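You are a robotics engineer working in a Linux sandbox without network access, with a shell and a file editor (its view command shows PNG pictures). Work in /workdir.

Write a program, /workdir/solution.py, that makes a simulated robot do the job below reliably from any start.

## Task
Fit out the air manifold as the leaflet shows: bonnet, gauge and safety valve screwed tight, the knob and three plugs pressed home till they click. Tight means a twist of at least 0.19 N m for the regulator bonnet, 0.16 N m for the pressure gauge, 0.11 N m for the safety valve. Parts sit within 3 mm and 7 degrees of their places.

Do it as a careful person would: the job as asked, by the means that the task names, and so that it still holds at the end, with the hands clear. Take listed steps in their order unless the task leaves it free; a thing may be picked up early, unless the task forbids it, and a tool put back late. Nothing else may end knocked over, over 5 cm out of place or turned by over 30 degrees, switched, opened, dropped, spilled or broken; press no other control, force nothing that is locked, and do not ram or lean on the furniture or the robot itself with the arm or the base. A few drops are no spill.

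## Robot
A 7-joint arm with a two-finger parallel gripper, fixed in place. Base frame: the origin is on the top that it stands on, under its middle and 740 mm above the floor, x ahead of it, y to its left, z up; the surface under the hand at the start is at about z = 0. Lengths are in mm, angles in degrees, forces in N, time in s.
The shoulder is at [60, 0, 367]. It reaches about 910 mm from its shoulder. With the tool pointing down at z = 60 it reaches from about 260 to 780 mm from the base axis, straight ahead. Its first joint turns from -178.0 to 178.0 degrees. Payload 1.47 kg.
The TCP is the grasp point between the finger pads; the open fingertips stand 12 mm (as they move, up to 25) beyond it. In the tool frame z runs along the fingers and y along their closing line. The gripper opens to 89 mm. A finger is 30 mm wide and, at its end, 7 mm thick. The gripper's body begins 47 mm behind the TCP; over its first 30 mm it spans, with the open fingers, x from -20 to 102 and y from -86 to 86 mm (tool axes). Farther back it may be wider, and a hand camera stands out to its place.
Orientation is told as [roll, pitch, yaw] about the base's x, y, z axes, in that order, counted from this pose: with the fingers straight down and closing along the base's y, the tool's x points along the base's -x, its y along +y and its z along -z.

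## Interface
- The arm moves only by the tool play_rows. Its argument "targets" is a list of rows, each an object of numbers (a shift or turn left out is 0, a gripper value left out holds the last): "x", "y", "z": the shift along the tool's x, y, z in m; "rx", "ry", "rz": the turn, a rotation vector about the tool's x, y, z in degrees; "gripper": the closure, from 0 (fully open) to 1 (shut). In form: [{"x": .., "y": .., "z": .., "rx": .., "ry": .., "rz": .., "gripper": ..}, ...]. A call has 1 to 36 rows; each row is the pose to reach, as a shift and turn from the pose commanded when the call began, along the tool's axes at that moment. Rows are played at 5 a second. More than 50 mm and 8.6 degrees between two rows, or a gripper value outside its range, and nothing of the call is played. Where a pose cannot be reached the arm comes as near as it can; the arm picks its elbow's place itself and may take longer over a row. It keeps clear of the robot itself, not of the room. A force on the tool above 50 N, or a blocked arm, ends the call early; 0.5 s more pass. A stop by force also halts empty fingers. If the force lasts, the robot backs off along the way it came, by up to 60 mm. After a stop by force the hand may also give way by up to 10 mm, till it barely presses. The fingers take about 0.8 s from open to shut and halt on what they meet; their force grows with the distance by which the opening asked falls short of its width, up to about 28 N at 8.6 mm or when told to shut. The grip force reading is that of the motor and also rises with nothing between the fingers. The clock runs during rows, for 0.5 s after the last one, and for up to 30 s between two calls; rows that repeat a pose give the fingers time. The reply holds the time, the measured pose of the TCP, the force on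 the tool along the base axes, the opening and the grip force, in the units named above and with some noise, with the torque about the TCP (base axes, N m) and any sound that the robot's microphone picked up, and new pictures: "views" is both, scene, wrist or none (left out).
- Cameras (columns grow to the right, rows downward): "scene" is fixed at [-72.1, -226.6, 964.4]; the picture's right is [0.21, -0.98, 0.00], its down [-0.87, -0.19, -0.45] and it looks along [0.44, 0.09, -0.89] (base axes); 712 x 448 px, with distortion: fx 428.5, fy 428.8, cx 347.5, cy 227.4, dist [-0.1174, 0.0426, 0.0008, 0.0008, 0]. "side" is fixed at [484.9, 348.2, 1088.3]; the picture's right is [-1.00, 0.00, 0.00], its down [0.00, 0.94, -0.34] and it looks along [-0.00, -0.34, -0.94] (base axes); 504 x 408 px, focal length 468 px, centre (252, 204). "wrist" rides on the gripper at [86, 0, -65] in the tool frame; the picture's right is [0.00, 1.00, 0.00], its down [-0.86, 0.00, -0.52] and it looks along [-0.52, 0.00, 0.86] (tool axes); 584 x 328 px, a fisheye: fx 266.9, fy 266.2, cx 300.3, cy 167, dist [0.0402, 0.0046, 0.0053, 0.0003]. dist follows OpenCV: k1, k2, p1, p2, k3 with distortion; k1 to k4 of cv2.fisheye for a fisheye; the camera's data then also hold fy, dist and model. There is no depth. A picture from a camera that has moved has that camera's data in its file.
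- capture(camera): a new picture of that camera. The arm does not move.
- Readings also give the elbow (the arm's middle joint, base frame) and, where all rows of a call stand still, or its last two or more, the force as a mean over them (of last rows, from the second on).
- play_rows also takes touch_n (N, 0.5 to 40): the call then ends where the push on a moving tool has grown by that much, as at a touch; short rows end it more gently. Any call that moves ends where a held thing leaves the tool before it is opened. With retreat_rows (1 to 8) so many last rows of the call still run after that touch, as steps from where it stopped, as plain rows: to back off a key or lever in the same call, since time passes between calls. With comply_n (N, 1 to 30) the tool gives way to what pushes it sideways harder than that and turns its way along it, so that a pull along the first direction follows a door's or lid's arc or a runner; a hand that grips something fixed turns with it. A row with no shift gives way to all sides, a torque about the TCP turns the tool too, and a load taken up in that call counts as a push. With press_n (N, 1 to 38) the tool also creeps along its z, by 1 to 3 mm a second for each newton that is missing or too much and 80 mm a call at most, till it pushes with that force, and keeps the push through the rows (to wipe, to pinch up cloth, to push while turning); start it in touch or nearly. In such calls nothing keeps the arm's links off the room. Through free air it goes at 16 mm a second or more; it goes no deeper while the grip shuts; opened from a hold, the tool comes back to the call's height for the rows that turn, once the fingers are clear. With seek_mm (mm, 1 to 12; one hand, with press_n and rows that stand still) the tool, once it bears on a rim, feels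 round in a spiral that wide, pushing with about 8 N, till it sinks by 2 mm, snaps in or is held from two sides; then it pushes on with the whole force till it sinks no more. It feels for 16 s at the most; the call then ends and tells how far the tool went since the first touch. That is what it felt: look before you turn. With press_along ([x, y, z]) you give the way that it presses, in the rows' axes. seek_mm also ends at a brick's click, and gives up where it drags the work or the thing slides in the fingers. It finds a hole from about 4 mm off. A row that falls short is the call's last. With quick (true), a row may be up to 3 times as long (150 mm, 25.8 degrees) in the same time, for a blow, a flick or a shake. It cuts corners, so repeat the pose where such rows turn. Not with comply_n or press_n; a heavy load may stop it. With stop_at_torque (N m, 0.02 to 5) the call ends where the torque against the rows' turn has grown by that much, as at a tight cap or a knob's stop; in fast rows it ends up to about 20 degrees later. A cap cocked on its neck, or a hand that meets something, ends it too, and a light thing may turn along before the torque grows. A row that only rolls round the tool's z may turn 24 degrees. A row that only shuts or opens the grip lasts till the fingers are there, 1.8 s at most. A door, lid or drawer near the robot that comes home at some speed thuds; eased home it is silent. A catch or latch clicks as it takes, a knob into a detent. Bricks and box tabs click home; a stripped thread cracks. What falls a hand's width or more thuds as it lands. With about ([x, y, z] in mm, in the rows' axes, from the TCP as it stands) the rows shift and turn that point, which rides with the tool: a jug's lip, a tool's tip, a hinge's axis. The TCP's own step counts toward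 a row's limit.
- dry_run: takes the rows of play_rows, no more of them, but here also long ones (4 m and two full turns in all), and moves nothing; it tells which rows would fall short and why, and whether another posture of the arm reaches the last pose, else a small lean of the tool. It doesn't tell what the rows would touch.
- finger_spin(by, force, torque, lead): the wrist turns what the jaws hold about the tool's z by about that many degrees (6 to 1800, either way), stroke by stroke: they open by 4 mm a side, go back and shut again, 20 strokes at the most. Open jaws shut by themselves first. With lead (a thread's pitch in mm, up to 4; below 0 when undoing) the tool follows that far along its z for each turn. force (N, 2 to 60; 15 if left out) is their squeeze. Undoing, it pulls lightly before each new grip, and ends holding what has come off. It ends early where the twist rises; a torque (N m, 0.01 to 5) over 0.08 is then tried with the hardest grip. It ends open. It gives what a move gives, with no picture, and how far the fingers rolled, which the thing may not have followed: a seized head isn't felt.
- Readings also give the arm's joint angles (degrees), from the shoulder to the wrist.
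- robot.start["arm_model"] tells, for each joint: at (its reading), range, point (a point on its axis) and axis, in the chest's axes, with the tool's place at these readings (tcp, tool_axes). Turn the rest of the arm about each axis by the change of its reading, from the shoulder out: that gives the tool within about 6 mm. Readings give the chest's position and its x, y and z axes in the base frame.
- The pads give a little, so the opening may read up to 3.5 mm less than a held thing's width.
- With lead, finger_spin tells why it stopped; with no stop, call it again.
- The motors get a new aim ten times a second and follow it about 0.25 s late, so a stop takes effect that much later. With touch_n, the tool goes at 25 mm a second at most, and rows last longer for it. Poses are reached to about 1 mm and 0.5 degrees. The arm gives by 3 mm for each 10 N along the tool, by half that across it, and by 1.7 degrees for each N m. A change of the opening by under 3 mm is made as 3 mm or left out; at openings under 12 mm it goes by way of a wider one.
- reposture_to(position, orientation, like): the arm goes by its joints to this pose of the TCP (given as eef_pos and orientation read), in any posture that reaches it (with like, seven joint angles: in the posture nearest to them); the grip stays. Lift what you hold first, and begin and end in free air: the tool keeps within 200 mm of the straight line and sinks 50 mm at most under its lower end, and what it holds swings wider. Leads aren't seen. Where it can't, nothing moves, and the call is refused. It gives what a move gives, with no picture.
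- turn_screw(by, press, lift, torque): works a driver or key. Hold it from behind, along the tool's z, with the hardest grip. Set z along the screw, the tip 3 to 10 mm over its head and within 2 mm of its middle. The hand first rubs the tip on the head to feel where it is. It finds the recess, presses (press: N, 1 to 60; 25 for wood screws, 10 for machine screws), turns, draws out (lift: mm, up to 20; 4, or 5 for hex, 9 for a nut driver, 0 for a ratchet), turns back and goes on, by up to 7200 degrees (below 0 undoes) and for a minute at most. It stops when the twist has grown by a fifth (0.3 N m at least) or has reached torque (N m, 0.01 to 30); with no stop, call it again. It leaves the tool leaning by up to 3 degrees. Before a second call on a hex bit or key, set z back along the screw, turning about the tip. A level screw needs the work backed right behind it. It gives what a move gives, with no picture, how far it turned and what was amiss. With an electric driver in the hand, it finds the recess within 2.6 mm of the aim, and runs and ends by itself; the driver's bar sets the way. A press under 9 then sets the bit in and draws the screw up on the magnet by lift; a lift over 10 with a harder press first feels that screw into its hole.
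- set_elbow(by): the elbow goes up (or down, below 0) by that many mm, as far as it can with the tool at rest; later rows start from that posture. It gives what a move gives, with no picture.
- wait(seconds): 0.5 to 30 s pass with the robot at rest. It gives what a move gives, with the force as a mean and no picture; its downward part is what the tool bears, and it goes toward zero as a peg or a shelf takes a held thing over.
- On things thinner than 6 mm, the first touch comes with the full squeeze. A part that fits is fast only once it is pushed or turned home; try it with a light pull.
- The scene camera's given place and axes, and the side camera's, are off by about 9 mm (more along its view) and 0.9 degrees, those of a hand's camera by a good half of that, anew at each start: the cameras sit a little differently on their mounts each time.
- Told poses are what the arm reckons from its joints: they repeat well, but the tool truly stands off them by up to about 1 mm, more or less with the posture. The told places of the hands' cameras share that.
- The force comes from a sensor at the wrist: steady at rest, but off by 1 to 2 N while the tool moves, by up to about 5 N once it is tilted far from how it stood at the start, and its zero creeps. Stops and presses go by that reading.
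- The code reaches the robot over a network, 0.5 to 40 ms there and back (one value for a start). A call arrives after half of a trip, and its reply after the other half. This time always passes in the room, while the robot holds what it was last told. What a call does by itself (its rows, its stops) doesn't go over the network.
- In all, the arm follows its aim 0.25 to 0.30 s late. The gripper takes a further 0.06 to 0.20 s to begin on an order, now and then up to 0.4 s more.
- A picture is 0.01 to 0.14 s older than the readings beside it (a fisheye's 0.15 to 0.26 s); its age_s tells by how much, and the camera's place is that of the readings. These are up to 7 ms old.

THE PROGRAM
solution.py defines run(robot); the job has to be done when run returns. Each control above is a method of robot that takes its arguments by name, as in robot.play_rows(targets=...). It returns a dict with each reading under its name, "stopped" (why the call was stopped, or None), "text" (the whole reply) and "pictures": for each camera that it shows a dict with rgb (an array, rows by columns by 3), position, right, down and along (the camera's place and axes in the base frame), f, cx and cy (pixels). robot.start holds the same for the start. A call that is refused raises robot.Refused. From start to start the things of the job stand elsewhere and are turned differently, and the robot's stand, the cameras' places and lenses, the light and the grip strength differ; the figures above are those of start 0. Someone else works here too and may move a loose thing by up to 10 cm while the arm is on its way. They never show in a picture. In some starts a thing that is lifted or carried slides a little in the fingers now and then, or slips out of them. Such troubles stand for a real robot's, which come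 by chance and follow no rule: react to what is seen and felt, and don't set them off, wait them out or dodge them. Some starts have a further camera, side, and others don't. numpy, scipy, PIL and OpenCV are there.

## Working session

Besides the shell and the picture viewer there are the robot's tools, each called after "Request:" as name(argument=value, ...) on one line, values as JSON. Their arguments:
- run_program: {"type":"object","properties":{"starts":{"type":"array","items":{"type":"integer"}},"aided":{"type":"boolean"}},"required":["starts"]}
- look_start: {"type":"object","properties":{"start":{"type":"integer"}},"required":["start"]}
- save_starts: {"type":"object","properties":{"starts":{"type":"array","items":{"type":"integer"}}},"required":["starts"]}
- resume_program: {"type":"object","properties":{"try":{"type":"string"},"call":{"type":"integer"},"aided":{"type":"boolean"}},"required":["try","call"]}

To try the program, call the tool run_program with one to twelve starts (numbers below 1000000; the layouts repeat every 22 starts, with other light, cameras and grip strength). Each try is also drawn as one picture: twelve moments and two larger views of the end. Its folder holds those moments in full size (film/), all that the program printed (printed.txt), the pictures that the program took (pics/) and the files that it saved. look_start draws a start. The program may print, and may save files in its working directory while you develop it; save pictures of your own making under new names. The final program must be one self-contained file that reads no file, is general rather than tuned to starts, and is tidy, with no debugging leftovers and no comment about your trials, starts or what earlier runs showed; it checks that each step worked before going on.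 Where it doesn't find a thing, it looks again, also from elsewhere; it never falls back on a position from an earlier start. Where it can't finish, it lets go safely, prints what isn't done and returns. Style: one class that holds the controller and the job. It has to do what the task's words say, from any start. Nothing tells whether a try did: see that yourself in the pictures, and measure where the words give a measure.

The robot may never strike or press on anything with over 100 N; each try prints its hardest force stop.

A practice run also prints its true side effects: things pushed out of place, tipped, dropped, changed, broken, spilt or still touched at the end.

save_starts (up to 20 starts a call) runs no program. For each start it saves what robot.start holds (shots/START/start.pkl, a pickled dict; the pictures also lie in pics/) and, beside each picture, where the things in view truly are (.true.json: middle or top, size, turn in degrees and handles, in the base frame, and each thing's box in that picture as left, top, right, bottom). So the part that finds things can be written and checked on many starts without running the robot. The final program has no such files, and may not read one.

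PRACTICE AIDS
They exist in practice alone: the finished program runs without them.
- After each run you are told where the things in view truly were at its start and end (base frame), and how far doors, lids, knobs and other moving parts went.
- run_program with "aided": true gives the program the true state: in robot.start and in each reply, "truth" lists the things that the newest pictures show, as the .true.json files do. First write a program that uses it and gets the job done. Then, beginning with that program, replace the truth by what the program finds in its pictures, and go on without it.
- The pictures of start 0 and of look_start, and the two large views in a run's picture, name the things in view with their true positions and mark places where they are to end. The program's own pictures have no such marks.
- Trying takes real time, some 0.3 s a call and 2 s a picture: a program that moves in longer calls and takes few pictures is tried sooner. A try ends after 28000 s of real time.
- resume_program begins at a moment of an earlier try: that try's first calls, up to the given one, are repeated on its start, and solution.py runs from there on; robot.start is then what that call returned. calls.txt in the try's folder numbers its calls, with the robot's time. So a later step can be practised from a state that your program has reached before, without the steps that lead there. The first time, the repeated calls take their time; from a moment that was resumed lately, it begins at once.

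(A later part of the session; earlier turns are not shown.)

```bash
cd /workdir; cat src/d_motion.py src/e_scene.py
```

```text
class ManifoldFitter:
    """Controls the arm and fits out the manifold. A step that fails raises RuntimeError."""

    def __init__(self, robot):
        self.robot = robot
        self.clicked = False
        self.read(robot.start)
        self.position, self.axes = self.measured
        picture = robot.start["pictures"]["wrist"]
        camera = self.picture_axes(picture)
        self.told_mount = camera.T @ (picture["position"] - self.position), self.axes.T @ camera
        self.mount_error, self.touch_errors = np.zeros(6), [0.0]
        self.origin = self.yaw = None
        self.side = None
        self.leaflet, self.bounds, self.blocks, self.loose, self.fitted = [], [], [], [], []
        self.done = 0
        self.hold = self.way_out = self.way_back = None
        self.views, self.bad_grips, self.bumps = [], [], []

    # ------------------------------------------------------------------------------ moving

    def read(self, reply):
        self.reply = reply
        self.measured = (np.array(reply["eef_pos"], float),
                         Rotation.from_euler("xyz", reply["orientation"], degrees=True).as_matrix() @ POINTING_DOWN)
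        self.joints = np.array(reply["joint angles"], float)
        self.opening, self.force = float(reply["grip_width"]), np.array(reply["force"], float)
        self.clicked |= any(sound in reply["text"].partition("heard")[2] for sound in ("snap", "click"))
        return reply

    def rows_to(self, poses):
        rows = []
        for position, axes in poses:
            values = np.r_[self.axes.T @ (position - self.position) / 1000, turn_vector(self.axes.T @ axes)]
            rows.append(dict(zip(("x", "y", "z", "rx", "ry", "rz"), values.tolist())))
        return rows

    def play(self, poses, opening=None, **options):
        """Plays one row for each pose and tells why it stopped."""
        rows = self.rows_to(poses)
        if opening is not None:
            rows[0]["gripper"] = closure(opening)
        return self.send(rows, *poses[-1], **options)

    def send(self, rows, position, axes, **options):
        """Plays rows that end at this pose, keeps track of the commanded pose and tells why it stopped."""
        try:
            stopped = self.read(self.robot.play_rows(targets=rows, **options))["stopped"] or ""
        except self.robot.Refused as refusal:
            raise RuntimeError(refusal) from refusal
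        if "on the row's line" in stopped:
            way = unit(position - self.position)
            self.position, self.axes = self.position + way * (way @ (self.measured[0] - self.position)), axes
        elif stopped:
            self.position, self.axes = self.measured
        elif np.linalg.norm(self.measured[0] - position) > 15 or "out of reach" in self.reply["text"] \
                or "would meet" in self.reply["text"]:
            self.position, self.axes = self.measured
            raise RuntimeError("the arm fell short")
        else:
            self.position, self.axes = position, axes
        return stopped

    def line_to(self, position, axes, step):
        swing = turn_vector(self.axes.T @ axes)
        count = int(np.ceil(max(1, np.linalg.norm(position - self.position) / step, np.linalg.norm(swing) / 8)))
        return [(self.position + (position - self.position) * part,
                 self.axes @ Rotation.from_rotvec(swing * part, degrees=True).as_matrix())
                for part in np.arange(1, count + 1) / count]

    def move(self, position, axes=None, step=30, opening=None):
        """Goes in a straight line through free air."""
        poses = self.line_to(position, self.axes if axes is None else axes, step)
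        for first in range(0, len(poses), 36):
            stopped = self.play(poses[first:first + 36], opening)
            if stopped:
                raise RuntimeError(stopped)

    def feel(self, position, force, step=5):
        """Goes slowly in a straight line and tells whether it touched something on the way."""
        stopped = self.play(self.line_to(position, self.axes, step)[:36], touch_n=force)
        if stopped and "as much as was asked" not in stopped:
            raise RuntimeError(stopped)
        return bool(stopped)

    def grip(self, opening):
        self.play([(self.position, self.axes)], opening)

    def solids(self, but=None):
        """Everything known to stand on the bench; all below the leaflet's top till that is found."""
        if not self.leaflet:
            return STAND + [box([0, 0, 0], [4000, 4000, 2 * LEAFLET_HEIGHT])]
        parts = [solid for part in self.loose + self.fitted if part is not but for solid in part_solids(part)]
        return STAND + self.manifold_solids() + self.leaflet + self.bounds + self.blocks + self.bumps + parts

    def manifold_solids(self):
        axes = turn(UP, self.yaw)
        return [box(self.at(BODY_MIDDLE, 0, BODY_TOP / 2), [BODY_LENGTH, BODY_WIDTH, BODY_TOP], axes),
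                box(self.at(BODY_MIDDLE, 0, 5), [BODY_LENGTH + 44, 22, 10], axes)] + \
            [rod(self.at(x, 0, 0), self.at(x, 0, z), radius) for x, z, radius in RIMS[[0, 4, 5, 6]]]

    def at(self, x, y, z):
        """A point given in the manifold's frame."""
        return self.origin + turn(UP, self.yaw) @ np.array([x, y, z], float)

    def free_air(self, joints, solids):
        """The least room round the arm, the hand and what it holds in this posture."""
        position, axes, _ = forward(joints)
        points = hand_points(round(self.opening), 10)[0]
        if self.hold:
            points = np.vstack([points] + [shape[::2] for shape, _ in part_shapes(self.hold.held)])
        points = position + points @ axes.T
        return min(points[:, 2].min(), clearance(points, solids).min(), arm_gap(joints, points, solids))

    def route_to(self, goal):
        """Postures, from the present one to the goal, between which the joints can turn in step."""
        solids, start = self.solids(), self.joints
        ends = [(end, self.free_air(end, solids) - 3) for end in (start, goal)]

        @functools.lru_cache(maxsize=None)
        def clear(a, b, room=22, widening=0.33):
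            line = np.linspace(a, b, int(np.abs(np.subtract(b, a)).max() / 2.5) + 3)[1:]
            return all(self.free_air(joints, solids)
                       >= min([room] + [gap + widening * np.abs(joints - end).max() for end, gap in ends])
                       for joints in itertools.chain(line[::5], line))

        def escapes(joints):
            position, axes, _ = forward(joints)
            lifted = [other for way in (UP, -axes[:, 2]) for length in (60, 150)
                      for other in postures(position + way * length, axes) if np.abs(other - joints).max() < 60]
            hubs = [np.array([bearing(position), lean, 0, bend, 0, 180 - lean - bend, joints[6]])
                    for lean, bend in ((-5, 105), (-35, 120))]
            return [[]] + [[other] for other in lifted] \
                + [[joints + share * (hub - joints)] for hub in hubs for share in (0.3, 0.6, 1)] \
                + [[other, hub] for other in lifted[:1] + lifted[-1:] for hub in hubs]

        routes = [[start, *out, *back[::-1], goal] for out, back in itertools.product(escapes(start), escapes(goal))]
        for route in sorted(routes, key=lambda route: (np.abs(np.diff(route, axis=0))[:, :6].max(1) + 15).sum()):
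            legs = [(tuple(a), tuple(b)) for a, b in zip(route, route[1:])]
            if all(clear(*leg) for leg in [legs[0], legs[-1], *legs]):
                return route
        return random_route(start, goal, lambda a, b: clear(tuple(a), tuple(b), 17, 0.12))

    def travel(self, route):
        """Follows a route of postures."""
        for a, b in zip(route, route[1:]):
            legs = int(np.ceil(np.abs((b - a) / [60, 60, 60, 60, 100, 100, 120]).max()))
            for joints in np.linspace(a, b, max(legs, 1) + 1)[1:]:
                self.reposture(joints)

    def reposture(self, joints, halvings=2):
        """Goes to a posture; where that is refused, in shorter legs and at last in a straight line."""
        position, axes, _ = forward(joints)
        orientation = Rotation.from_matrix(axes @ POINTING_DOWN).as_euler("xyz", degrees=True)
        try:
            reply = self.robot.reposture_to(position=position.tolist(), orientation=orientation.tolist(),
                                            like=joints.tolist())
        except self.robot.Refused:
            if np.abs(joints - self.joints).max() < 20 or not halvings:
                return self.move(position, axes)
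            self.reposture((self.joints + joints) / 2, halvings - 1)
            return self.reposture(joints, halvings - 1)
        self.position, self.axes = position, axes
        if self.read(reply)["stopped"]:
            self.position, self.axes = self.measured
            raise RuntimeError(reply["stopped"])

    def effort(self, joints):
        """How far and how awkward a posture is, in degrees."""
        return np.abs((joints - self.joints) * [1, 1, 0, 1, 1, 1, 0.7]).max() + self.strain(joints)

    @staticmethod
    def strain(joints):
        return max(0, abs(joints[4]) - 90) + 2 * max(0, 15 - abs(joints[5])) + 2 * max(0, abs(joints[6]) - 155) \
            + 2 * max(0, 30 - joints[3]) + 2 * max(0, joints[3] - 165) + 20 * (joints[5] < 0) + 0.4 * abs(joints[2])

    # ------------------------------------------------------------------------------ looking

    @staticmethod
    def picture_axes(picture):
        return Rotation.from_matrix(np.column_stack([picture[key] for key in ("right", "down", "along")])).as_matrix()

    def aim(self, view, mount_error):
        """Sets a hand camera's view to where the camera truly was."""
        view.origin = view.told[0] + view.told[1] @ mount_error[:3]
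        view.axes = view.told[1] @ cv2.Rodrigues(np.radians(mount_error[3:]))[0]

    def make_view(self, picture, on_hand):
        axes = self.picture_axes(picture)
        view = Record(rgb=np.asarray(picture["rgb"]), origin=np.array(picture["position"], float), axes=axes,
                      focal=np.array([picture["f"], picture.get("fy", picture["f"])]),
                      centre=np.array([picture["cx"], picture["cy"]]), dist=picture.get("dist", np.zeros(5)),
                      fisheye=picture.get("model") == "fisheye",
                      tool=self.measured, joints=self.joints, opening=self.opening)
        if on_hand:
            view.told = self.measured[0] + axes @ self.told_mount[0], axes
            self.aim(view, self.mount_error)
        view.hidden = hidden_pixels(view, 4 if self.mount_error.any() or not on_hand else 22)
        view.paints = paints(view)
        return view

    def snap(self):
        """Takes a picture with the hand camera once the arm is at rest."""
        self.read(self.robot.wait(seconds=0.5))
        view = self.make_view(self.robot.capture(camera="wrist")["pictures"]["wrist"], True)
        if not self.blocks:
            self.views.append(view)
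        return view

    def look(self, target, distance, lean=0, towards=None, spin=None, half_turns=True):
        """A view of a point, leaning about so far towards one bearing and spun to another; None if there is no way."""
        solids, options = self.solids(), []
        screens = STAND + [COLUMN] + self.leaflet + [solid for part in self.fitted for solid in part_solids(part)]
        offset, mount = self.told_mount[0] + self.mount_error[:3], self.told_mount[1]
        wished, period = turn(heading((towards or 0) - 90), lean) @ -UP, 180 if half_turns else 360
        leans = [(0, 0), *itertools.product((15, 30, 45), range(0, 360, 45))]
        for (tilt, way), roll, extra in itertools.product(leans, range(0, 360, 30), (0, 60, 130)):
            ahead = turn(heading(way - 90), tilt) @ -UP
            down = unit(heading(roll + (spin or 0)) - ahead * (ahead @ heading(roll + (spin or 0))))
            camera = np.column_stack([np.cross(down, ahead), down, ahead])
            cost = 5 * np.degrees(np.arccos(min(1, ahead @ wished))) + 2 * extra \
                + (0 if spin is None else 3 * min(roll % period, -roll % period))
            options.append((cost, target - ahead * (distance + extra) - camera @ offset, camera @ mount.T, ahead))
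        options.sort(key=lambda option: option[0])
        found = []
        for cost, position, axes, ahead in options:
            if found and cost > min(found, key=lambda entry: entry[0])[0]:
                break
            line = target - ahead * np.linspace(40, distance, 12)[:, None]
            for joints in postures(position, axes):
                if self.free_air(joints, solids) > 20 and clearance(line, screens).min() > 5:
                    found.append((cost + self.effort(joints), joints))
        for _, joints in sorted(found, key=lambda entry: entry[0])[:6]:
            route = self.route_to(joints)
            if route:
                with contextlib.suppress(RuntimeError):
                    self.travel(route)
                    return self.snap()
        return None

    def find_manifold(self):
        """Finds the blue body from above, and which of its ends has the brass boss."""
        views = [self.make_view(picture, name == "wrist") for name, picture in self.robot.start["pictures"].items()]
        grid = level_grid([350, 0], 650, 6.0, BODY_TOP)
        evidence = np.sum([sample(view.paints["blue"], project(view, grid)).clip(-0.3, 1) for view in views], 0)
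        first = find_slab(evidence.clip(-1, 1), grid, BODY_LENGTH, BODY_WIDTH)[1:]
        self.move(self.position + UP * max(10, LEAFLET_HEIGHT + 70 - self.position[2]), opening=FULL_OPENING)
        for middle, yaw in [first] + [(450 * heading(way), way + 90) for way in (0, 45, -45, 90, -90)]:
            for _ in range(3):
                view = self.look(middle, 430, spin=yaw + 90)
                if not view:
                    break
                grid = level_grid(middle, 330, 3.0, BODY_TOP - 6)
                evidence = sample(view.paints["blue"], project(view, grid))
                score, seen, yaw = find_slab(evidence, grid, BODY_LENGTH, BODY_WIDTH)
                if score < 0.25:
                    break
                settled, middle = np.linalg.norm(seen - middle) < 90, seen
                boss, likeness = find_boss(view, middle, yaw)
                if settled and score > 0.5 and likeness > 1.2:
                    self.origin, self.yaw = boss, yaw + 180 * ((boss - middle) @ heading(yaw) > 0)
                    return
        raise RuntimeError("the manifold was not found")

    def adjust(self, marks, softness):
        """Fits the camera's mounting and the manifold's place to marks; returns their median miss."""
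        def misses(values):
            points = rim_points(values[6:9], values[9])
            terms = [values[:3] / 7, values[3:6] / 0.5, values[8:9] * 3]
            for view, pixels, normals, seen in marks:
                self.aim(view, values[:6])
                terms.append(((project(view, points) - pixels) * normals).sum(-1)[seen] / softness)
            return np.concatenate(terms)

        def loss(squares):
            soft = np.array([np.log1p(squares), 1 / (1 + squares), -1 / (1 + squares) ** 2]) * 0.2
            soft[:, :7] = [squares[:7], np.ones(7), np.zeros(7)]
            return soft

        result = least_squares(misses, np.r_[self.mount_error, self.origin, self.yaw], loss=loss)
        self.mount_error, self.origin, self.yaw = result.x[:6], result.x[6:9], result.x[9]
        for view in self.views:
            self.aim(view, self.mount_error)
        return np.median(np.abs(result.fun[7:])) * softness

    def calibrate_on(self, views):
        """Calibrates on these views of the manifold; returns the rims' median miss in pixels."""
        marks = []
        for view in views:
            pixels = match_rims(view, project(view, rim_points(self.origin, self.yaw)), 24)
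            marks.append((view, *snap_rims(view, pixels, 2.5)))
            self.adjust(marks, 1.5)
        for reach in (4, 2.5, 1.5, 1.5):
            points = rim_points(self.origin, self.yaw)
            miss = self.adjust([(view, *snap_rims(view, project(view, points), reach)) for view in views], reach / 4)
        for view in self.views:
            view.hidden = hidden_pixels(view, 4)
        return miss

    def calibrate(self):
        """Looks at the manifold from several sides to learn its place and the camera's mounting."""
        views = []
        for distance in (215, 250):
            for x, lean, towards, spin in [(122, 0, 0, 90), (122, 0, 0, -90), (215, 15, 0, 0), (215, 30, 90, -90),
                                           (122, 30, -90, 90), (30, 30, 180, 180), (30, 0, 0, 30)]:
                views.append(self.look(self.at(x, 0, 45), distance, lean, self.yaw + towards, self.yaw + spin, False))
            views = list(filter(None, views))
            if len(views) > 3 and self.calibrate_on(views) < 0.5:
                return
        raise RuntimeError("the hand camera could not be calibrated")

    # ------------------------------------------------------------------------------ the bench

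    def find_leaflet(self):
        """Finds the leaflet from above; the bench behind it and beyond the kit is kept out of."""
        for x, y in [(0, 150), (250, 150), (122, -150), (-60, 220), (300, 220), (-60, -220), (300, -220)]:
            self.look(self.at(x, y, 0), 430, spin=self.yaw + 90)
            if len(self.views) > 3 and self.place_leaflet():
                return
        raise RuntimeError("the leaflet was not found")

    def place_leaflet(self):
        places = [(*self.at(x, side * y, 0)[:2], self.yaw + side * 90 + skew) for side in (1, -1)
                  for x in range(-100, 401, 25) for y in range(200, 281, 20) for skew in (-10, -5, 0, 5, 10)]
        place, score = fit_leaflet(self.views, places)
        if score < 4000:
            return False
        face, axes = leaflet_face(*place), turn(UP, self.yaw)
        back = box(face[:3] + heading(place[2]) * LEAFLET_DEPTH * 0.6,
                   [LEAFLET_DEPTH * 0.6, LEAFLET_WIDTH, LEAFLET_HEIGHT], turn(UP, place[2]))
        self.leaflet = [face + np.r_[0, 0, 0, 6, 4, 4, np.zeros(10)], back]
        self.side = np.sign(heading(place[2]) @ axes[:, 1])
        self.bounds = [box(self.at(0, self.side * (KIT_Y[1] + 500), 0), [3000, 1000, 2 * LEAFLET_HEIGHT + 20], axes),
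                       box(self.at(0, self.side * (KIT_Y[1] + 605), 0), [3000, 1000, 3000], axes),
                       box(self.at(KIT_X[0] - 500, 0, 0), [1000, 3000, 3000], axes),
                       box(self.at(KIT_X[1] + 600, 0, 0), [1000, 3000, 240], axes)]
        return True

    def in_kit_area(self, point):
        x, y, _ = (point - self.origin) @ turn(UP, self.yaw)
        under_leaflet = clearance(np.linspace(point, point + LEAFLET_HEIGHT * UP, 30), self.leaflet).min() < 4
        return KIT_X[0] < x < KIT_X[1] and KIT_Y[0] < self.side * y < KIT_Y[1] and not under_leaflet

    def cleared(self, view):
        """The view without the things that are not loose parts."""
        body, flange, *rest = self.manifold_solids()
        ports = [rod(self.at(x, 0, 30), self.at(x, 0, BODY_TOP), 8) for x in (GAUGE_PORT, VALVE_PORT)]
        fitted = [solid for part in self.fitted for solid in part_solids(part)]
        fixed = shadow_of(view, rest + ports + self.leaflet[:1] + fitted, 2)
        face = box(self.at(BODY_MIDDLE, 0, BODY_TOP), [BODY_LENGTH - 8, BODY_WIDTH - 8, 0.1], turn(UP, self.yaw))
        top = shadow_of(view, [face])
        lying = top & ~fixed & (cv2.dilate(view.paints["blue"], np.ones((3, 3))) < 0)
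        round_lying = top & (cv2.dilate(lying.astype(np.uint8), np.ones((21, 21))) > 0)
        footprints = [block * np.r_[1, 1, 0, 1, 1, 0.01, np.ones(10)] for block in self.blocks]
        return without(view, fixed | shadow_of(view, [body, flange], 2) & ~round_lying,
                       shadow_of(view, self.blocks, 1) & ~shadow_of(view, footprints))

    def slabs(self):
        """The things that a part may lie on, each with the height of its top."""
        return [(self.manifold_solids()[0], BODY_TOP)] + [(block, 2 * block[5]) for block in self.blocks]

    def floor_seen(self, view, spot):
        """The height of what a thing lies on that a view shows at this spot."""
        for slab, top in self.slabs():
            ends = [on_level(view, project(view, spot), top + height) * [1, 1, 0] + UP for height in (0, 18)]
            if clearance(np.array(ends), [slab]).max() < 0:
                return top
        return 0

    def floor_under(self, part):
        """The height of what a part lies on."""
        foot = part.middle[None] * [1, 1, 0] + UP
        tops = [top for slab, top in self.slabs() if top < part.middle[2] - 4 and clearance(foot, [slab])[0] < 0]
        return max(tops, default=0)

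    def scan(self, view):
        """Brings the list of loose parts up to date with what a view shows."""
        view = rest = self.cleared(view)
        self.loose = [part for part in self.loose if sight(view, part) < 0.9 * part.sight
                      and (sight(view, part) < 0.25 or match(view, part) > 0.2)]
        for part in self.loose:
            rest = without(rest, shadow_of(view, part_solids(part), 3))
        for paint, (smallest, kinds) in TELLTALES.items():
            tried = []
            while True:
                spots = [spot for spot in patches(rest, paint, smallest) if self.in_kit_area(spot)
                         and np.linalg.norm(spot - view.origin) < 520 and unit(view.origin - spot)[2] > 0.5
                         and all(np.linalg.norm(spot - other) > 5 for other in tried)]
                if not spots:
                    break
                tried.append(spots[0])
                part = fit_resting(dict.fromkeys(kinds, 1), [rest], spots[0])
                height = part.middle[2] + self.floor_seen(view, spots[0])
                part.middle = on_level(view, project(view, part.middle), height)
                part.sight = sight(view, part)
                if part.match > 0.3 and part.sight > 0.03:
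                    self.loose.append(part)
                    rest = without(rest, shadow_of(view, part_solids(part), 2))

    def look_over(self, spots, distance, done=lambda: False):
        """Looks at one spot after another, where it can, till it is done; returns the views."""
        views = []
        for spot in spots:
            if done():
                break
            view = self.look(spot, distance, spin=self.yaw + 90)
            if view:
                views.append(view)
                if self.blocks:
                    self.scan(view)
        return views

    def survey(self):
        """Looks over the whole kit to find the blocks and the loose parts."""
        before = self.views[-11:]
        spots = [(380, 120), (90, 120), (-200, 120), (-200, -120), (90, -120), (330, -120)]
        views = self.look_over([self.at(x, self.side * y, 0) for x, y in spots], 330)
        if not self.blocks or (len(views) > 3 and any(has_moved(views, block) for block in self.blocks)):
            self.blocks = fit_blocks(before + views, self.at(BODY_MIDDLE, 0, 0))
            for view in before[::2] + views:
                self.scan(view)
        self.views = []

    def all_known(self, kind, but):
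        """Whether all parts of a kind are accounted for without this one."""
        known = [part for part in self.loose + self.fitted if part.kind == kind and part is not but]
        return len(known) >= sum(kind == step for step, _ in STEPS)

    def search(self, kind, near):
        """Looks again, at doubtful parts and from elsewhere, till parts of a kind are known; returns them."""
        def found():
            return [part for part in self.loose if part.kind == kind]

        self.look_over([near * [1, 1, 0]], 300, found)
        for part in list(self.loose):
            doubtful = part.match < 0.55 or self.all_known(part.kind, part)
            if doubtful and not found() and paint_of(part.kind) == paint_of(kind):
                self.inspect(part)
        spots = [self.at(x, self.side * y, 0) for x in range(-330, 500, 160) for y in (-170, 0, 190)]
        self.look_over(sorted(spots, key=lambda spot: np.linalg.norm(spot - near)), 300, found)
        return found()

    def part_near(self, guess):
        """The loose part that has taken the place of a guess, if there is one."""
        parts = [part for part in self.loose if paint_of(part.kind) == paint_of(guess.kind)
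                 and np.linalg.norm(part.middle - guess.middle) < 45]
        return min(parts, key=lambda part: np.linalg.norm(part.middle - guess.middle), default=None)

    def alone(self, view, part):
        """The view with evidence for no other part than this one."""
        others = [solid for other in self.loose if other is not part for solid in part_solids(other)]
        return without(self.cleared(view), shadow_of(view, others))

    def identify(self, part, views):
        """The kind and pose that fit these views of a part best."""
        views = [self.alone(view, part) for view in views]
        kinds = {kind: 0.85 if self.all_known(kind, but=part) else 1 for kind in TELLTALES[paint_of(part.kind)][1]}
        spot = on_level(views[-1], project(views[-1], bulk_of(part)), 15)
        at_rest, free = fit_resting(kinds, views, spot), fit_freely(kinds, views, spot)
        best = free if free.score > 1.2 * at_rest.score else at_rest
        if best.axis[2] > 0.985:
            best.axis = UP
        if best.kind == "knob" and bore_shown(views, best, 1) > bore_shown(views, best, -1):
            best.axis = -best.axis
        best.sight, best.views = 1.0, views
        return best

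    def inspect(self, guess):
        """Looks at a part from two sides or more; returns it with its kind and pose fixed, or None if it is gone."""
        views, part, best = [], guess, None
        way = bearing(guess.axis) if guess.kind == "knob" and abs(guess.axis[2]) < 0.5 else self.yaw
        way += 180 * ((self.position - guess.middle) @ heading(way) < 0)
        for side in (0, 180, 90, -90):
            view = self.look(part.middle, 210, 27, way + side)
            if view:
                part.sight = np.inf if match(self.alone(view, part), part) > 0.6 else 0
                self.scan(view)
                if self.part_near(part):
                    views, part = views + [view], self.part_near(part)
                    best = self.identify(part, views) if len(views) > 1 else None
            if (side and not views) or (best and best.match > (0.72 if paint_of(best.kind) == "grey" else 0.6)):
                break
        self.loose = [other for other in self.loose if other is not part]
        if not best or best.match < 0.3:
            return None
        self.loose = [other for other in self.loose if np.linalg.norm(other.middle - best.middle) > 10] + [best]
        return best

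    def find(self, kind, near):
        """A loose part of this kind, looked at closely."""
        for _ in range(5):
            guesses = self.search(kind, near)
            if not guesses:
                break
            guess = min(guesses, key=lambda part: np.linalg.norm(part.middle - near) - 500 * min(part.match, 0.6)
                        + 300 * sum(np.linalg.norm(part.middle - middle) < 10 for middle, _ in self.bad_grips))
            part, near = self.inspect(guess), guess.middle
            if part and part.kind == kind:
                return part
        raise RuntimeError(f"the {kind} was not found")
```

```bash
cd /workdir; cat src/f_plan.py src/g_hands.py
```

```text
    # ------------------------------------------------------------------------------ planning

    def approach(self, grip, middle, axes, solids, lift=None):
        """How the hand can come to hold a part here and leave again, straight up if lift is given."""
        position = middle - axes @ grip.held.middle
        here = postures(position, axes)
        if not here:
            return None
        rooms, ample = [], 2.5 if lift else 6
        for slack in (14, 9, 5):
            points, on_finger = closing_points(grip.width, slack)
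            points, margins = position + points @ axes.T, np.where(on_finger, 0, 5) + bool(lift)
            if (points[:, 2] - 1.6 * margins).min() < 1:
                return None
            gap = (clearance(points, solids, 12) - margins).min()
            rooms.append((min(gap, slack / 2, ample), slack, points, margins))
            if gap > min(slack / 2 - 2, ample) or gap < -slack / 2:
                break
        room, slack, points, margins = max(rooms, key=lambda entry: entry[0])
        if room < 1.2:
            return None
        carried = position + np.vstack([shape for shape, _ in part_shapes(grip.held)]) @ axes.T
        snug = clearance(carried, solids, 2).min() - 0.7
        in_hole = lift or snug < -4
        for way in [UP] if in_hole else [UP, unit(UP - axes[:, 2]), -axes[:, 2]]:
            length = lift or 60
            if any((clearance(points + way * part * length, solids, 9) - margins).min() < min(room, 3) - 0.3
                   or (not in_hole and clearance(carried + way * part * length, solids, 2).min() < snug)
                   for part in (0.15, 0.35, 0.65, 1)):
                continue
            options = [(self.strain(joints) + self.strain(low) + 0.1 * self.effort(joints), joints, low)
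                       for joints in postures(position + way * length, axes) for low in here
                       if np.abs(joints - low).max() < 35]
            for cost, joints, low in sorted(options, key=lambda option: option[0]):
                if min(arm_gap(low, points[::7], solids), arm_gap(joints, points[::7] + way * length, solids)) > 8:
                    return Record(position=position, axes=axes, way=way * length, joints=joints,
                                  opening=grip.width + slack, cost=cost + 8 * (ample - room))
        return None

    def free_spots(self, part, solids):
        """A few spots, within easy reach, where there is room to set a part down."""
        spots = np.array([self.at(x, self.side * y, 0) for x in range(-330, 460, 20) for y in range(-230, 200, 20)])
        room = np.minimum(clearance(spots + 15 * UP, solids, 150), clearance(spots + 80 * UP, solids, 150))
        costs = np.abs(np.linalg.norm(spots, axis=1) - 470) / 6 + np.linalg.norm(spots - part.middle, axis=1) / 40 \
            + (150 - room) / 3 + np.where(room < 45, np.inf, 0)
        chosen = []
        while len(chosen) < 4 and np.isfinite(costs.min()):
            chosen.append((spots[costs.argmin()], costs.min()))
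            costs[np.linalg.norm(spots - chosen[-1][0], axis=1) < 70] = np.inf
        return chosen

    def fit_for_standing(self, part, solids):
        """Whether a lying part can be taken with a grip that lets it be stood up."""
        axes = tool_axes(bearing(part.axis) + 180, 50)
        start, end, radius, _ = SECTIONS[part.kind][HOLDS[part.kind][0]]
        spot = pad_spot(-axes[2], min(part.middle[2] - 3, 7), 2 * radius)
        grip = Record(held=part_at(part.kind, spot, axes.T @ part.axis), width=2 * radius)
        reach = self.approach(grip, along(part, end), axes, solids)
        return reach is not None and reach.cost < 50

    def drop_for(self, grip, goal, solids):
        """The best way to bring a held part to one of a goal's spots."""
        options, squat = [], SECTIONS[grip.held.kind][0][2] > 12
        longest_fall = 14 if abs(goal.rise) < 45 else 6 * squat
        for pitched in pitches_for(grip, goal.rise):
            points = goal.spots[0][0] + (closing_points(grip.width, 9)[0] - grip.held.middle) @ pitched.T
            fall = max(0, 1.3 - points[:, 2].min())
            if fall > longest_fall or (goal.core and clearance(points, goal.core, 3).min() < 2.2):
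                continue
            for (middle, cost), spin in itertools.product(goal.spots, range(0, 360, 15 if goal.lift else 30)):
                middle, cost = middle + fall * UP, cost + 5 * fall
                axes = turn(UP, spin) @ pitched
                options += [(cost + self.strain(joints) + 0.1 * self.effort(joints), middle, axes)
                            for joints in sorted(postures(middle - axes @ grip.held.middle, axes), key=self.strain)[:1]]
        found = []
        for cost, middle, axes in sorted(options, key=lambda option: option[0])[:40]:
            drop = self.approach(grip, middle, axes, solids, goal.lift)
            placed = part_at(grip.held.kind, middle, axes @ grip.held.axis)
            if drop and (abs(goal.rise) > 45 or self.fit_for_standing(placed, solids)):
                drop.part, drop.final, drop.cost = placed, goal.lift is not None, drop.cost + cost
                found.append(drop)
                if len(found) > 3:
                    break
        return min(found, key=lambda drop: drop.cost, default=None)

    def goals_for(self, part, place, solids):
        """Where a part may go, best first: into its place if given, or on the bench upright, lying or inverted."""
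        goals, spots = [], self.free_spots(part, solids)
        if place is not None:
            entered = FEET[part.kind][1]
            core = [rod(place, place + BODY_TOP * UP, BODY_WIDTH / 2)] + \
                [solid for solid in solids if solid[6] and np.linalg.norm((solid[:3] - place)[:2]) < 3]
            goals.append(Record(rise=90, spots=[(place + UP * (entered + length_of(part.kind) / 2), 0)], core=core,
                                lift=max(50, max(solid[2] + solid[5] for solid in core) - entered + 25),
                                slant=62 if part.kind in SLENDER else 0))
        lying = min(0, min(RESTS[part.kind], key=abs))
        for rise in [90] * (part.kind not in SLENDER) + [lying] + [-90] * int(part.axis[2] < -0.9):
            if spots:
                goals.append(Record(rise=rise, lift=None, slant=180, core=None,
                                    spots=[(resting(part.kind, spot, 0, rise).middle, cost) for spot, cost in spots]))
        return goals

    def plan(self, part, place, patience):
        """A grip for a part, the way to take it, and the way to put it in its place or down again; else None."""
        solids, floor = self.solids(but=part), self.floor_under(part) * (abs(part.axis[2]) < 0.9)
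        grips = [*grips_across(part, floor), *grips_lengthwise(part, floor)]
        for grip, (middle, axes) in itertools.product(grips, self.bad_grips):
            if np.linalg.norm(part.middle - middle) < 10:
                grip.cost += 35 * (np.trace(axes.T @ grip.axes) > 2.92)
                grip.cost += 25 * (abs(axes[:, 1] @ grip.axes[:, 1]) > 0.95)
        grips.sort(key=lambda grip: grip.cost)
        picks, best = {}, (np.inf, None)
        for rank, goal in enumerate(self.goals_for(part, place, solids)):
            drops = {}
            for index, grip in enumerate(grips):
                key = (grip.width, *np.round(np.r_[grip.held.middle, 50 * grip.held.axis]))
                if grip.cost + rank * patience > best[0] - 15:
                    break
                if abs(grip.slant or 0) > goal.slant or not pitches_for(grip, goal.rise) or not drops.get(key, True):
                    continue
                if index not in picks:
                    picks[index] = self.approach(grip, part.middle, grip.axes, solids)
                if picks[index] and key not in drops:
                    drops[key] = clear_of_hand(grip) and self.drop_for(grip, goal, solids)
                if picks[index] and drops[key]:
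                    cost = rank * patience + grip.cost + picks[index].cost + drops[key].cost
                    best = min(best, (cost, (grip, picks[index], drops[key])), key=lambda entry: entry[0])
                    if sum(map(bool, drops.values())) > 11:
                        break
        return best[1]

    def pushes_for(self, part, solids):
        """Level pushes that would give a part more room, best first."""
        outline, options = np.vstack([shape for shape, _ in part_shapes(part)]) + 2 * UP, []
        for way, length in itertools.product(range(0, 360, 15), range(40, 251, 30)):
            push = heading(self.yaw + way) * length
            rooms = [clearance(outline + push * share, solids).min() for share in np.linspace(0, 1, length // 10)]
            if min(rooms) > min(rooms[0], 2) - 1 and rooms[-1] > rooms[0] + 8 and self.in_kit_area(part.middle + push):
                options.append((length / 8 - rooms[-1], push))
        return [push for _, push in sorted(options, key=lambda option: option[0])]

    def plan_push(self, part):
        """How the shut fingertips can come down behind a part and push it into the open; else None."""
        solids, own = self.solids(but=part), part_solids(part)
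        points, on_finger = hand_points(0)
        margins, middle = np.where(on_finger, 1.8, 6), bulk_of(part) * [1, 1, 0] + (self.floor_under(part) + 3) * UP
        for push, pitch, spin, aside in itertools.product(self.pushes_for(part, solids), (0, 20, -20, 35, -35),
                                                          (90, -90, 50, -50, 130, -130, 0, 180), (0, 5, -5, 10, -10)):
            axes = tool_axes(bearing(push) + spin, pitch)
            hand = points @ axes.T
            within = middle + aside * heading(bearing(push) + 90) - fingertip(0) * axes[:, 2] * [1, 1, 0] \
                - hand[:, 2].min() * UP
            if clearance(within + hand, own).min() > -3 or (clearance(within + hand, solids, 9) < margins).any():
                continue
            starts = (within - back * unit(push) for back in itertools.count(12, 4))
            start = next(start for start in starts if clearance(start + hand, own).min() > 4)
            corners = [start + 60 * UP, start, start + push, start + push + 60 * UP]
            path = np.vstack([np.linspace(a, b, 2 + int(np.linalg.norm(b - a) / 10))
                              for a, b in zip(corners, corners[1:])])
            if all((clearance(position + hand, solids, 9) > margins).all() for position in path):
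                joints = self.posture_for(path, axes, hand[::7], solids)
                if joints is not None:
                    return Record(joints=joints, start=start, push=push)
        return None

    def posture_for(self, path, axes, hand, solids):
        """An easy posture from which the arm can follow a path without turning the hand; else None."""
        for first in sorted(postures(path[0], axes), key=self.strain):
            joints = first
            for position in path[::3]:
                near = [other for other in postures(position, axes) if np.abs(other - joints).max() < 25]
                if not near or arm_gap(near[0], position + hand, solids) < 8:
                    break
                joints = near[0]
            else:
                return first
        return None

    def upright_postures(self, position, lift, opening, solids):
        """The hand pointing down so far above a position, turned in steps: (joints, room round the hand down there)."""
        points = hand_points(round(opening))[0]
        options = [joints for yaw in (0, 120, 240) for joints in postures(position + lift * UP, tool_axes(yaw))
                   if arm_gap(joints, position[None], solids) > 20]
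        if not options:
            raise RuntimeError("the manifold is out of reach")
        arm = min(options, key=lambda joints: self.strain(np.r_[joints[:6], 0]))[:6]
        turned = [np.r_[arm, last] for last in range(-165, 166, 5)]
        hands = [position + points @ forward(joints)[1].T for joints in turned]
        return [(joints, min(clearance(hand, solids, 15).min(), arm_gap(joints, hand[::7] + lift * UP, solids)))
                for joints, hand in zip(turned, hands)]

    # ------------------------------------------------------------------------------ handling

    def arrive(self, joints, opening=None):
        """Travels to the posture from which the hand goes down."""
        if opening is not None and self.opening > opening - 4:
            self.grip(opening and opening + 6)
        route = self.route_to(joints)
        if not route:
            raise RuntimeError("there is no way there")
        self.travel(route)
        if opening:
            self.grip(opening)
        self.way_out = self.position

    def leave(self):
        """Goes back to where the hand came down from."""
        if self.way_out is not None:
            self.move(self.way_out, step=10)
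        self.way_out = None

    def sink(self, position, force=3, step=1.5):
        """Goes gently towards a position till it bears on something; tells whether it does."""
        for _ in range(8):
            start = self.position
            if self.feel(position, force, step):
                if np.linalg.norm(self.position - start) < 1.5:
                    return True
            elif np.linalg.norm(self.position - position) < 0.1:
                break
        return False

    def last_look(self, part):
        """The shift and turn that a picture from just above adds to a part's pose."""
        view = self.alone(self.snap(), part)

        def shifted(values):
            return part_shapes(part_at(part.kind, part.middle + [*values[:2], 0], turn(UP, values[2]) @ part.axis))

        fits = []
        for views in ([view], part.views + [view]):
            score = scorer(views, part.middle, reach_of([part.kind]))
            fits.append(climb(lambda values: score(shifted(values)), np.zeros(3), [1, 1, 3])[0])
        if match(view, part) > (0.7 * part.match if np.linalg.norm(fits[0][:2]) > 5 else -0.3):
            return np.r_[fits[1][:2], 0], turn(UP, fits[1][2] * (abs(part.axis[2]) < 0.9))
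        # A part that is found again on the spot of an earlier attempt counts for more than one poor picture.
        if any(np.linalg.norm(part.middle - middle) < 4 for middle, _ in self.bad_grips[:-1]):
            return np.zeros(3), np.eye(3)
        raise RuntimeError(f"the {part.kind} is not seen where it was")

    def take(self, part, grip, pick):
        """Picks up a loose part."""
        self.bad_grips.append((part.middle, grip.axes))
        self.arrive(pick.joints, pick.opening)
        shift, swing = self.last_look(part)
        position = part.middle + shift + swing @ (pick.position - part.middle)
        self.move(position + pick.way * 0.9, swing @ pick.axes)
        if self.feel(position + pick.way * 0.15, 6) or self.feel(position, 4, 2):
            if np.linalg.norm(self.position - position) > 3:
                raise RuntimeError(f"the fingers met something beside the {part.kind}")
            self.move(self.position + 0.7 * UP)
        self.grip(0)
        if not (5 if grip.slant is None else grip.width - 2.5) < self.opening < grip.width + 2:
            raise RuntimeError(f"the fingers closed on {self.opening} mm, which is not the {part.kind}")
        self.loose = [other for other in self.loose if other is not part]
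        self.hold, self.way_out = grip, self.position + pick.way
        self.way_back = Record(**vars(pick), part=part)
        self.leave()
        self.check_hold()
        self.bad_grips.pop()

    def push_out(self, part):
        """Pushes a part into the open, if there is a way to."""
        plan = self.plan_push(part)
        if not plan:
            return
        self.arrive(plan.joints, 0)
        self.feel(plan.start, 4, 3)
        if self.position[2] < plan.start[2] + 3:
            self.feel(self.position + plan.push + 0.5 * UP, 10, 7)
            part.middle, part.sight = part.middle + (self.position - plan.start) * [1, 1, 0], 0.5
            self.way_out = self.position + 60 * UP
        self.leave()

    def check_hold(self):
        if self.opening < 5:
            kind, self.hold = self.hold.held.kind, None
            raise RuntimeError(f"the {kind} has slipped out")

    def let_go(self, drop):
        self.grip(drop.opening)
        self.hold = None
        self.leave()

    def put_down(self, drop):
        """Sets the held part down on the bench."""
        self.arrive(drop.joints)
        self.check_hold()
        if not self.feel(drop.position + 8 * unit(drop.way), 4):
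            self.sink(drop.position - 4 * UP)
        if self.position[2] - drop.position[2] > 15:
            self.bumps.append(rod(drop.part.middle * [1, 1, 0], drop.part.middle + self.position - drop.position, 15))
            raise RuntimeError("something is in the way on the bench")
        self.let_go(drop)
        drop.part.sight, drop.part.match = 0.5, 1.0
        self.loose.append(drop.part)

    def put_in(self, drop):
        """Feels the held part into its place and lets go."""
        kind = drop.part.kind
        depth = FEET[kind][0] - FEET[kind][1]
        self.arrive(drop.joints)
        self.check_hold()
        self.clicked = False
        self.feel(drop.position + (depth + 4) * UP, 3, 4)
        offsets, heights = [5 * heading(self.yaw)] * (kind in ("gauge", "valve")) + PROBES, []
        for offset in offsets:
            heights.append(self.probe(drop.position + offset, depth, kind))
            if heights[-1] < max(heights) - 0.65 * depth or (depth > 5 and heights[-1] < 0.3 * depth):
                break
            if len(heights) > 7 and min(heights) < np.median(heights) - 0.45 * depth:
                self.probe(drop.position + offsets[np.argmin(heights)], depth, kind)
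                break
        else:
            raise RuntimeError(f"the {kind} does not go in")
        self.way_out = self.position + drop.way
        self.let_go(drop)

    def probe(self, position, depth, kind):
        """Lifts the held part clear of its place and tries it at a position; returns how far above that it stops."""
        lifted = self.position + max(2, position[2] + depth + 3 - self.position[2]) * UP
        if np.linalg.norm((position - lifted)[:2]) > 0.1:
            self.play([(lifted, self.axes)] * 2 + [(np.r_[position[:2], lifted[2]], self.axes)])
        if not self.sink(position - 7 * UP):
            raise RuntimeError(f"the {kind} finds nothing to rest on")
        if self.measured[0][2] > position[2] + depth + 8:
            raise RuntimeError(f"something is in the {kind}'s place")
        if kind == "plug":
            self.feel(self.position - 14 * UP, 10, 1.5)
        return self.measured[0][2] - position[2]

    # ------------------------------------------------------------------------------ fastening

    def excess(self, part):
        """How far the shut fingertips stand above the top of a part that is home."""
        return self.measured[0][2] - fingertip(0) - along(part, length_of(part.kind))[2] - np.median(self.touch_errors)

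    def touch_top(self, part):
        """Touches a fitted part with the shut fingertips; returns how far it stands above its home."""
        position = along(part, length_of(part.kind)) + fingertip(0) * UP
        options = self.upright_postures(position, 40, 0, self.solids(but=part))
        self.arrive(min(options, key=lambda option: self.effort(option[0]) - 40 * min(option[1], 8))[0], 0)
        if not self.feel(position + (FEET[part.kind][1] - FEET[part.kind][2] + 3) * UP, 3, 4):
            self.sink(position - 6 * UP)
        return self.excess(part)

    def press(self, part):
        """Presses the part under the shut fingertips, ever harder, till it clicks; tells whether it is home.

        The loaded arm also gives sideways, which would jam the part, so that is steered out push by push.
        """
        start, touch, unloaded = self.position, self.measured[0], self.force
        for force in PRESSES:
            drift = (self.measured[0] - touch - ARM_GIVE / 2 * (self.force - unloaded)) * [1, 1, 0]
            if self.play([(self.position - drift, self.axes)] * 5, press_n=force) or self.clicked:
                break
        self.position = np.r_[self.position[:2], self.measured[0][2] - ARM_GIVE * self.force[2]]
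        self.move(start + 4 * UP, step=5)
        self.position = self.measured[0]
        self.sink(start - 15 * UP)
        return -2.5 < self.excess(part) < (2 if self.clicked else 0.3)

    def twist(self, angle, step=20, lead=PITCH, **options):
        """Turns the hand clockwise, following a thread; returns how far it turned and whether it was stopped."""
        start, axes = self.position, self.axes
        angles = np.linspace(0, angle, int(np.ceil(abs(angle) / step)) + 1)[1:]
        rows = [{"rz": float(part), "z": float(lead * part / 360000)} for part in angles]
        stopped = self.send(rows, start - lead * angle / 360 * UP, axes @ turn(UP, angle), **options)
        if stopped and "torque" not in stopped:
            raise RuntimeError(stopped)
        if stopped:
            angle = (bearing(axes[:, 0]) - bearing(self.axes[:, 0]) + 10) % 360 - 10
            self.position, self.axes = start - lead * angle / 360 * UP, axes @ turn(UP, angle)
        return angle, bool(stopped)

    def torque(self, count=3):
        """The twist on the tool against a clockwise turn, as the mean of a few readings."""
        return np.mean([self.read(self.robot.wait(seconds=0.5))["ft_torque"][2] for _ in range(count)])

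    def screw(self, part, excess):
        """Screws in a part that stands so far above its home, stroke by stroke; returns the last twist."""
        start, end, radius, _ = SECTIONS[part.kind][HOLDS[part.kind][0]]
        opening, wanted = 2 * radius + 10, 1.5 * TIGHT[part.kind]
        lowest = along(part, max(start + 4, end - 24)) + fingertip(2 * radius) * UP
        options = self.upright_postures(lowest, length_of(part.kind) - start + 25, opening, self.solids(but=part))
        runs = itertools.groupby(options, lambda option: option[1] > 3.5)
        arc = max(([joints for joints, _ in run] for free, run in runs if free), key=len, default=[])[:55]
        if len(arc) < 5:
            raise RuntimeError(f"there is no room to turn the {part.kind}")
        span, needed = arc[-1][6] - arc[0][6], max(0, excess) / PITCH * 360
        self.arrive(arc[0], opening)
        if self.feel(lowest + max(0, excess) * UP, 5):
            raise RuntimeError(f"the fingers met something beside the {part.kind}")
        zero, stroke, seated, twists = self.torque(), None, False, [0]
        while needed > -720 and twists[-1] < wanted and len(twists) < 60:
            if stroke is None:
                self.grip(0)
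                if abs(self.opening - 2 * radius) > 4:
                    raise RuntimeError(f"the {part.kind} is not between the fingers")
                stroke = 0
            if seated:
                angle = self.twist(4)[0]
                twists.append(self.torque(3 if twists[-1] > wanted / 2 else 1) - zero)
                seated = len(twists) < 5 or max(twists[-4:]) > 0.06
            elif needed > 270:
                angle, seated = self.twist(min(span - stroke, needed - 240), stop_at_torque=0.09)
            else:
                angle, seated = self.twist(span - stroke, 8, stop_at_torque=0.07)
            needed, stroke = needed - angle, stroke + angle
            if span - stroke < 4 and twists[-1] < wanted:
                self.grip(opening)
                self.twist(-stroke, lead=0)
                self.move(lowest + max(0, needed) / 360 * PITCH * UP)
                stroke = None
        self.grip(opening)
        return max(twists[-8:])
```

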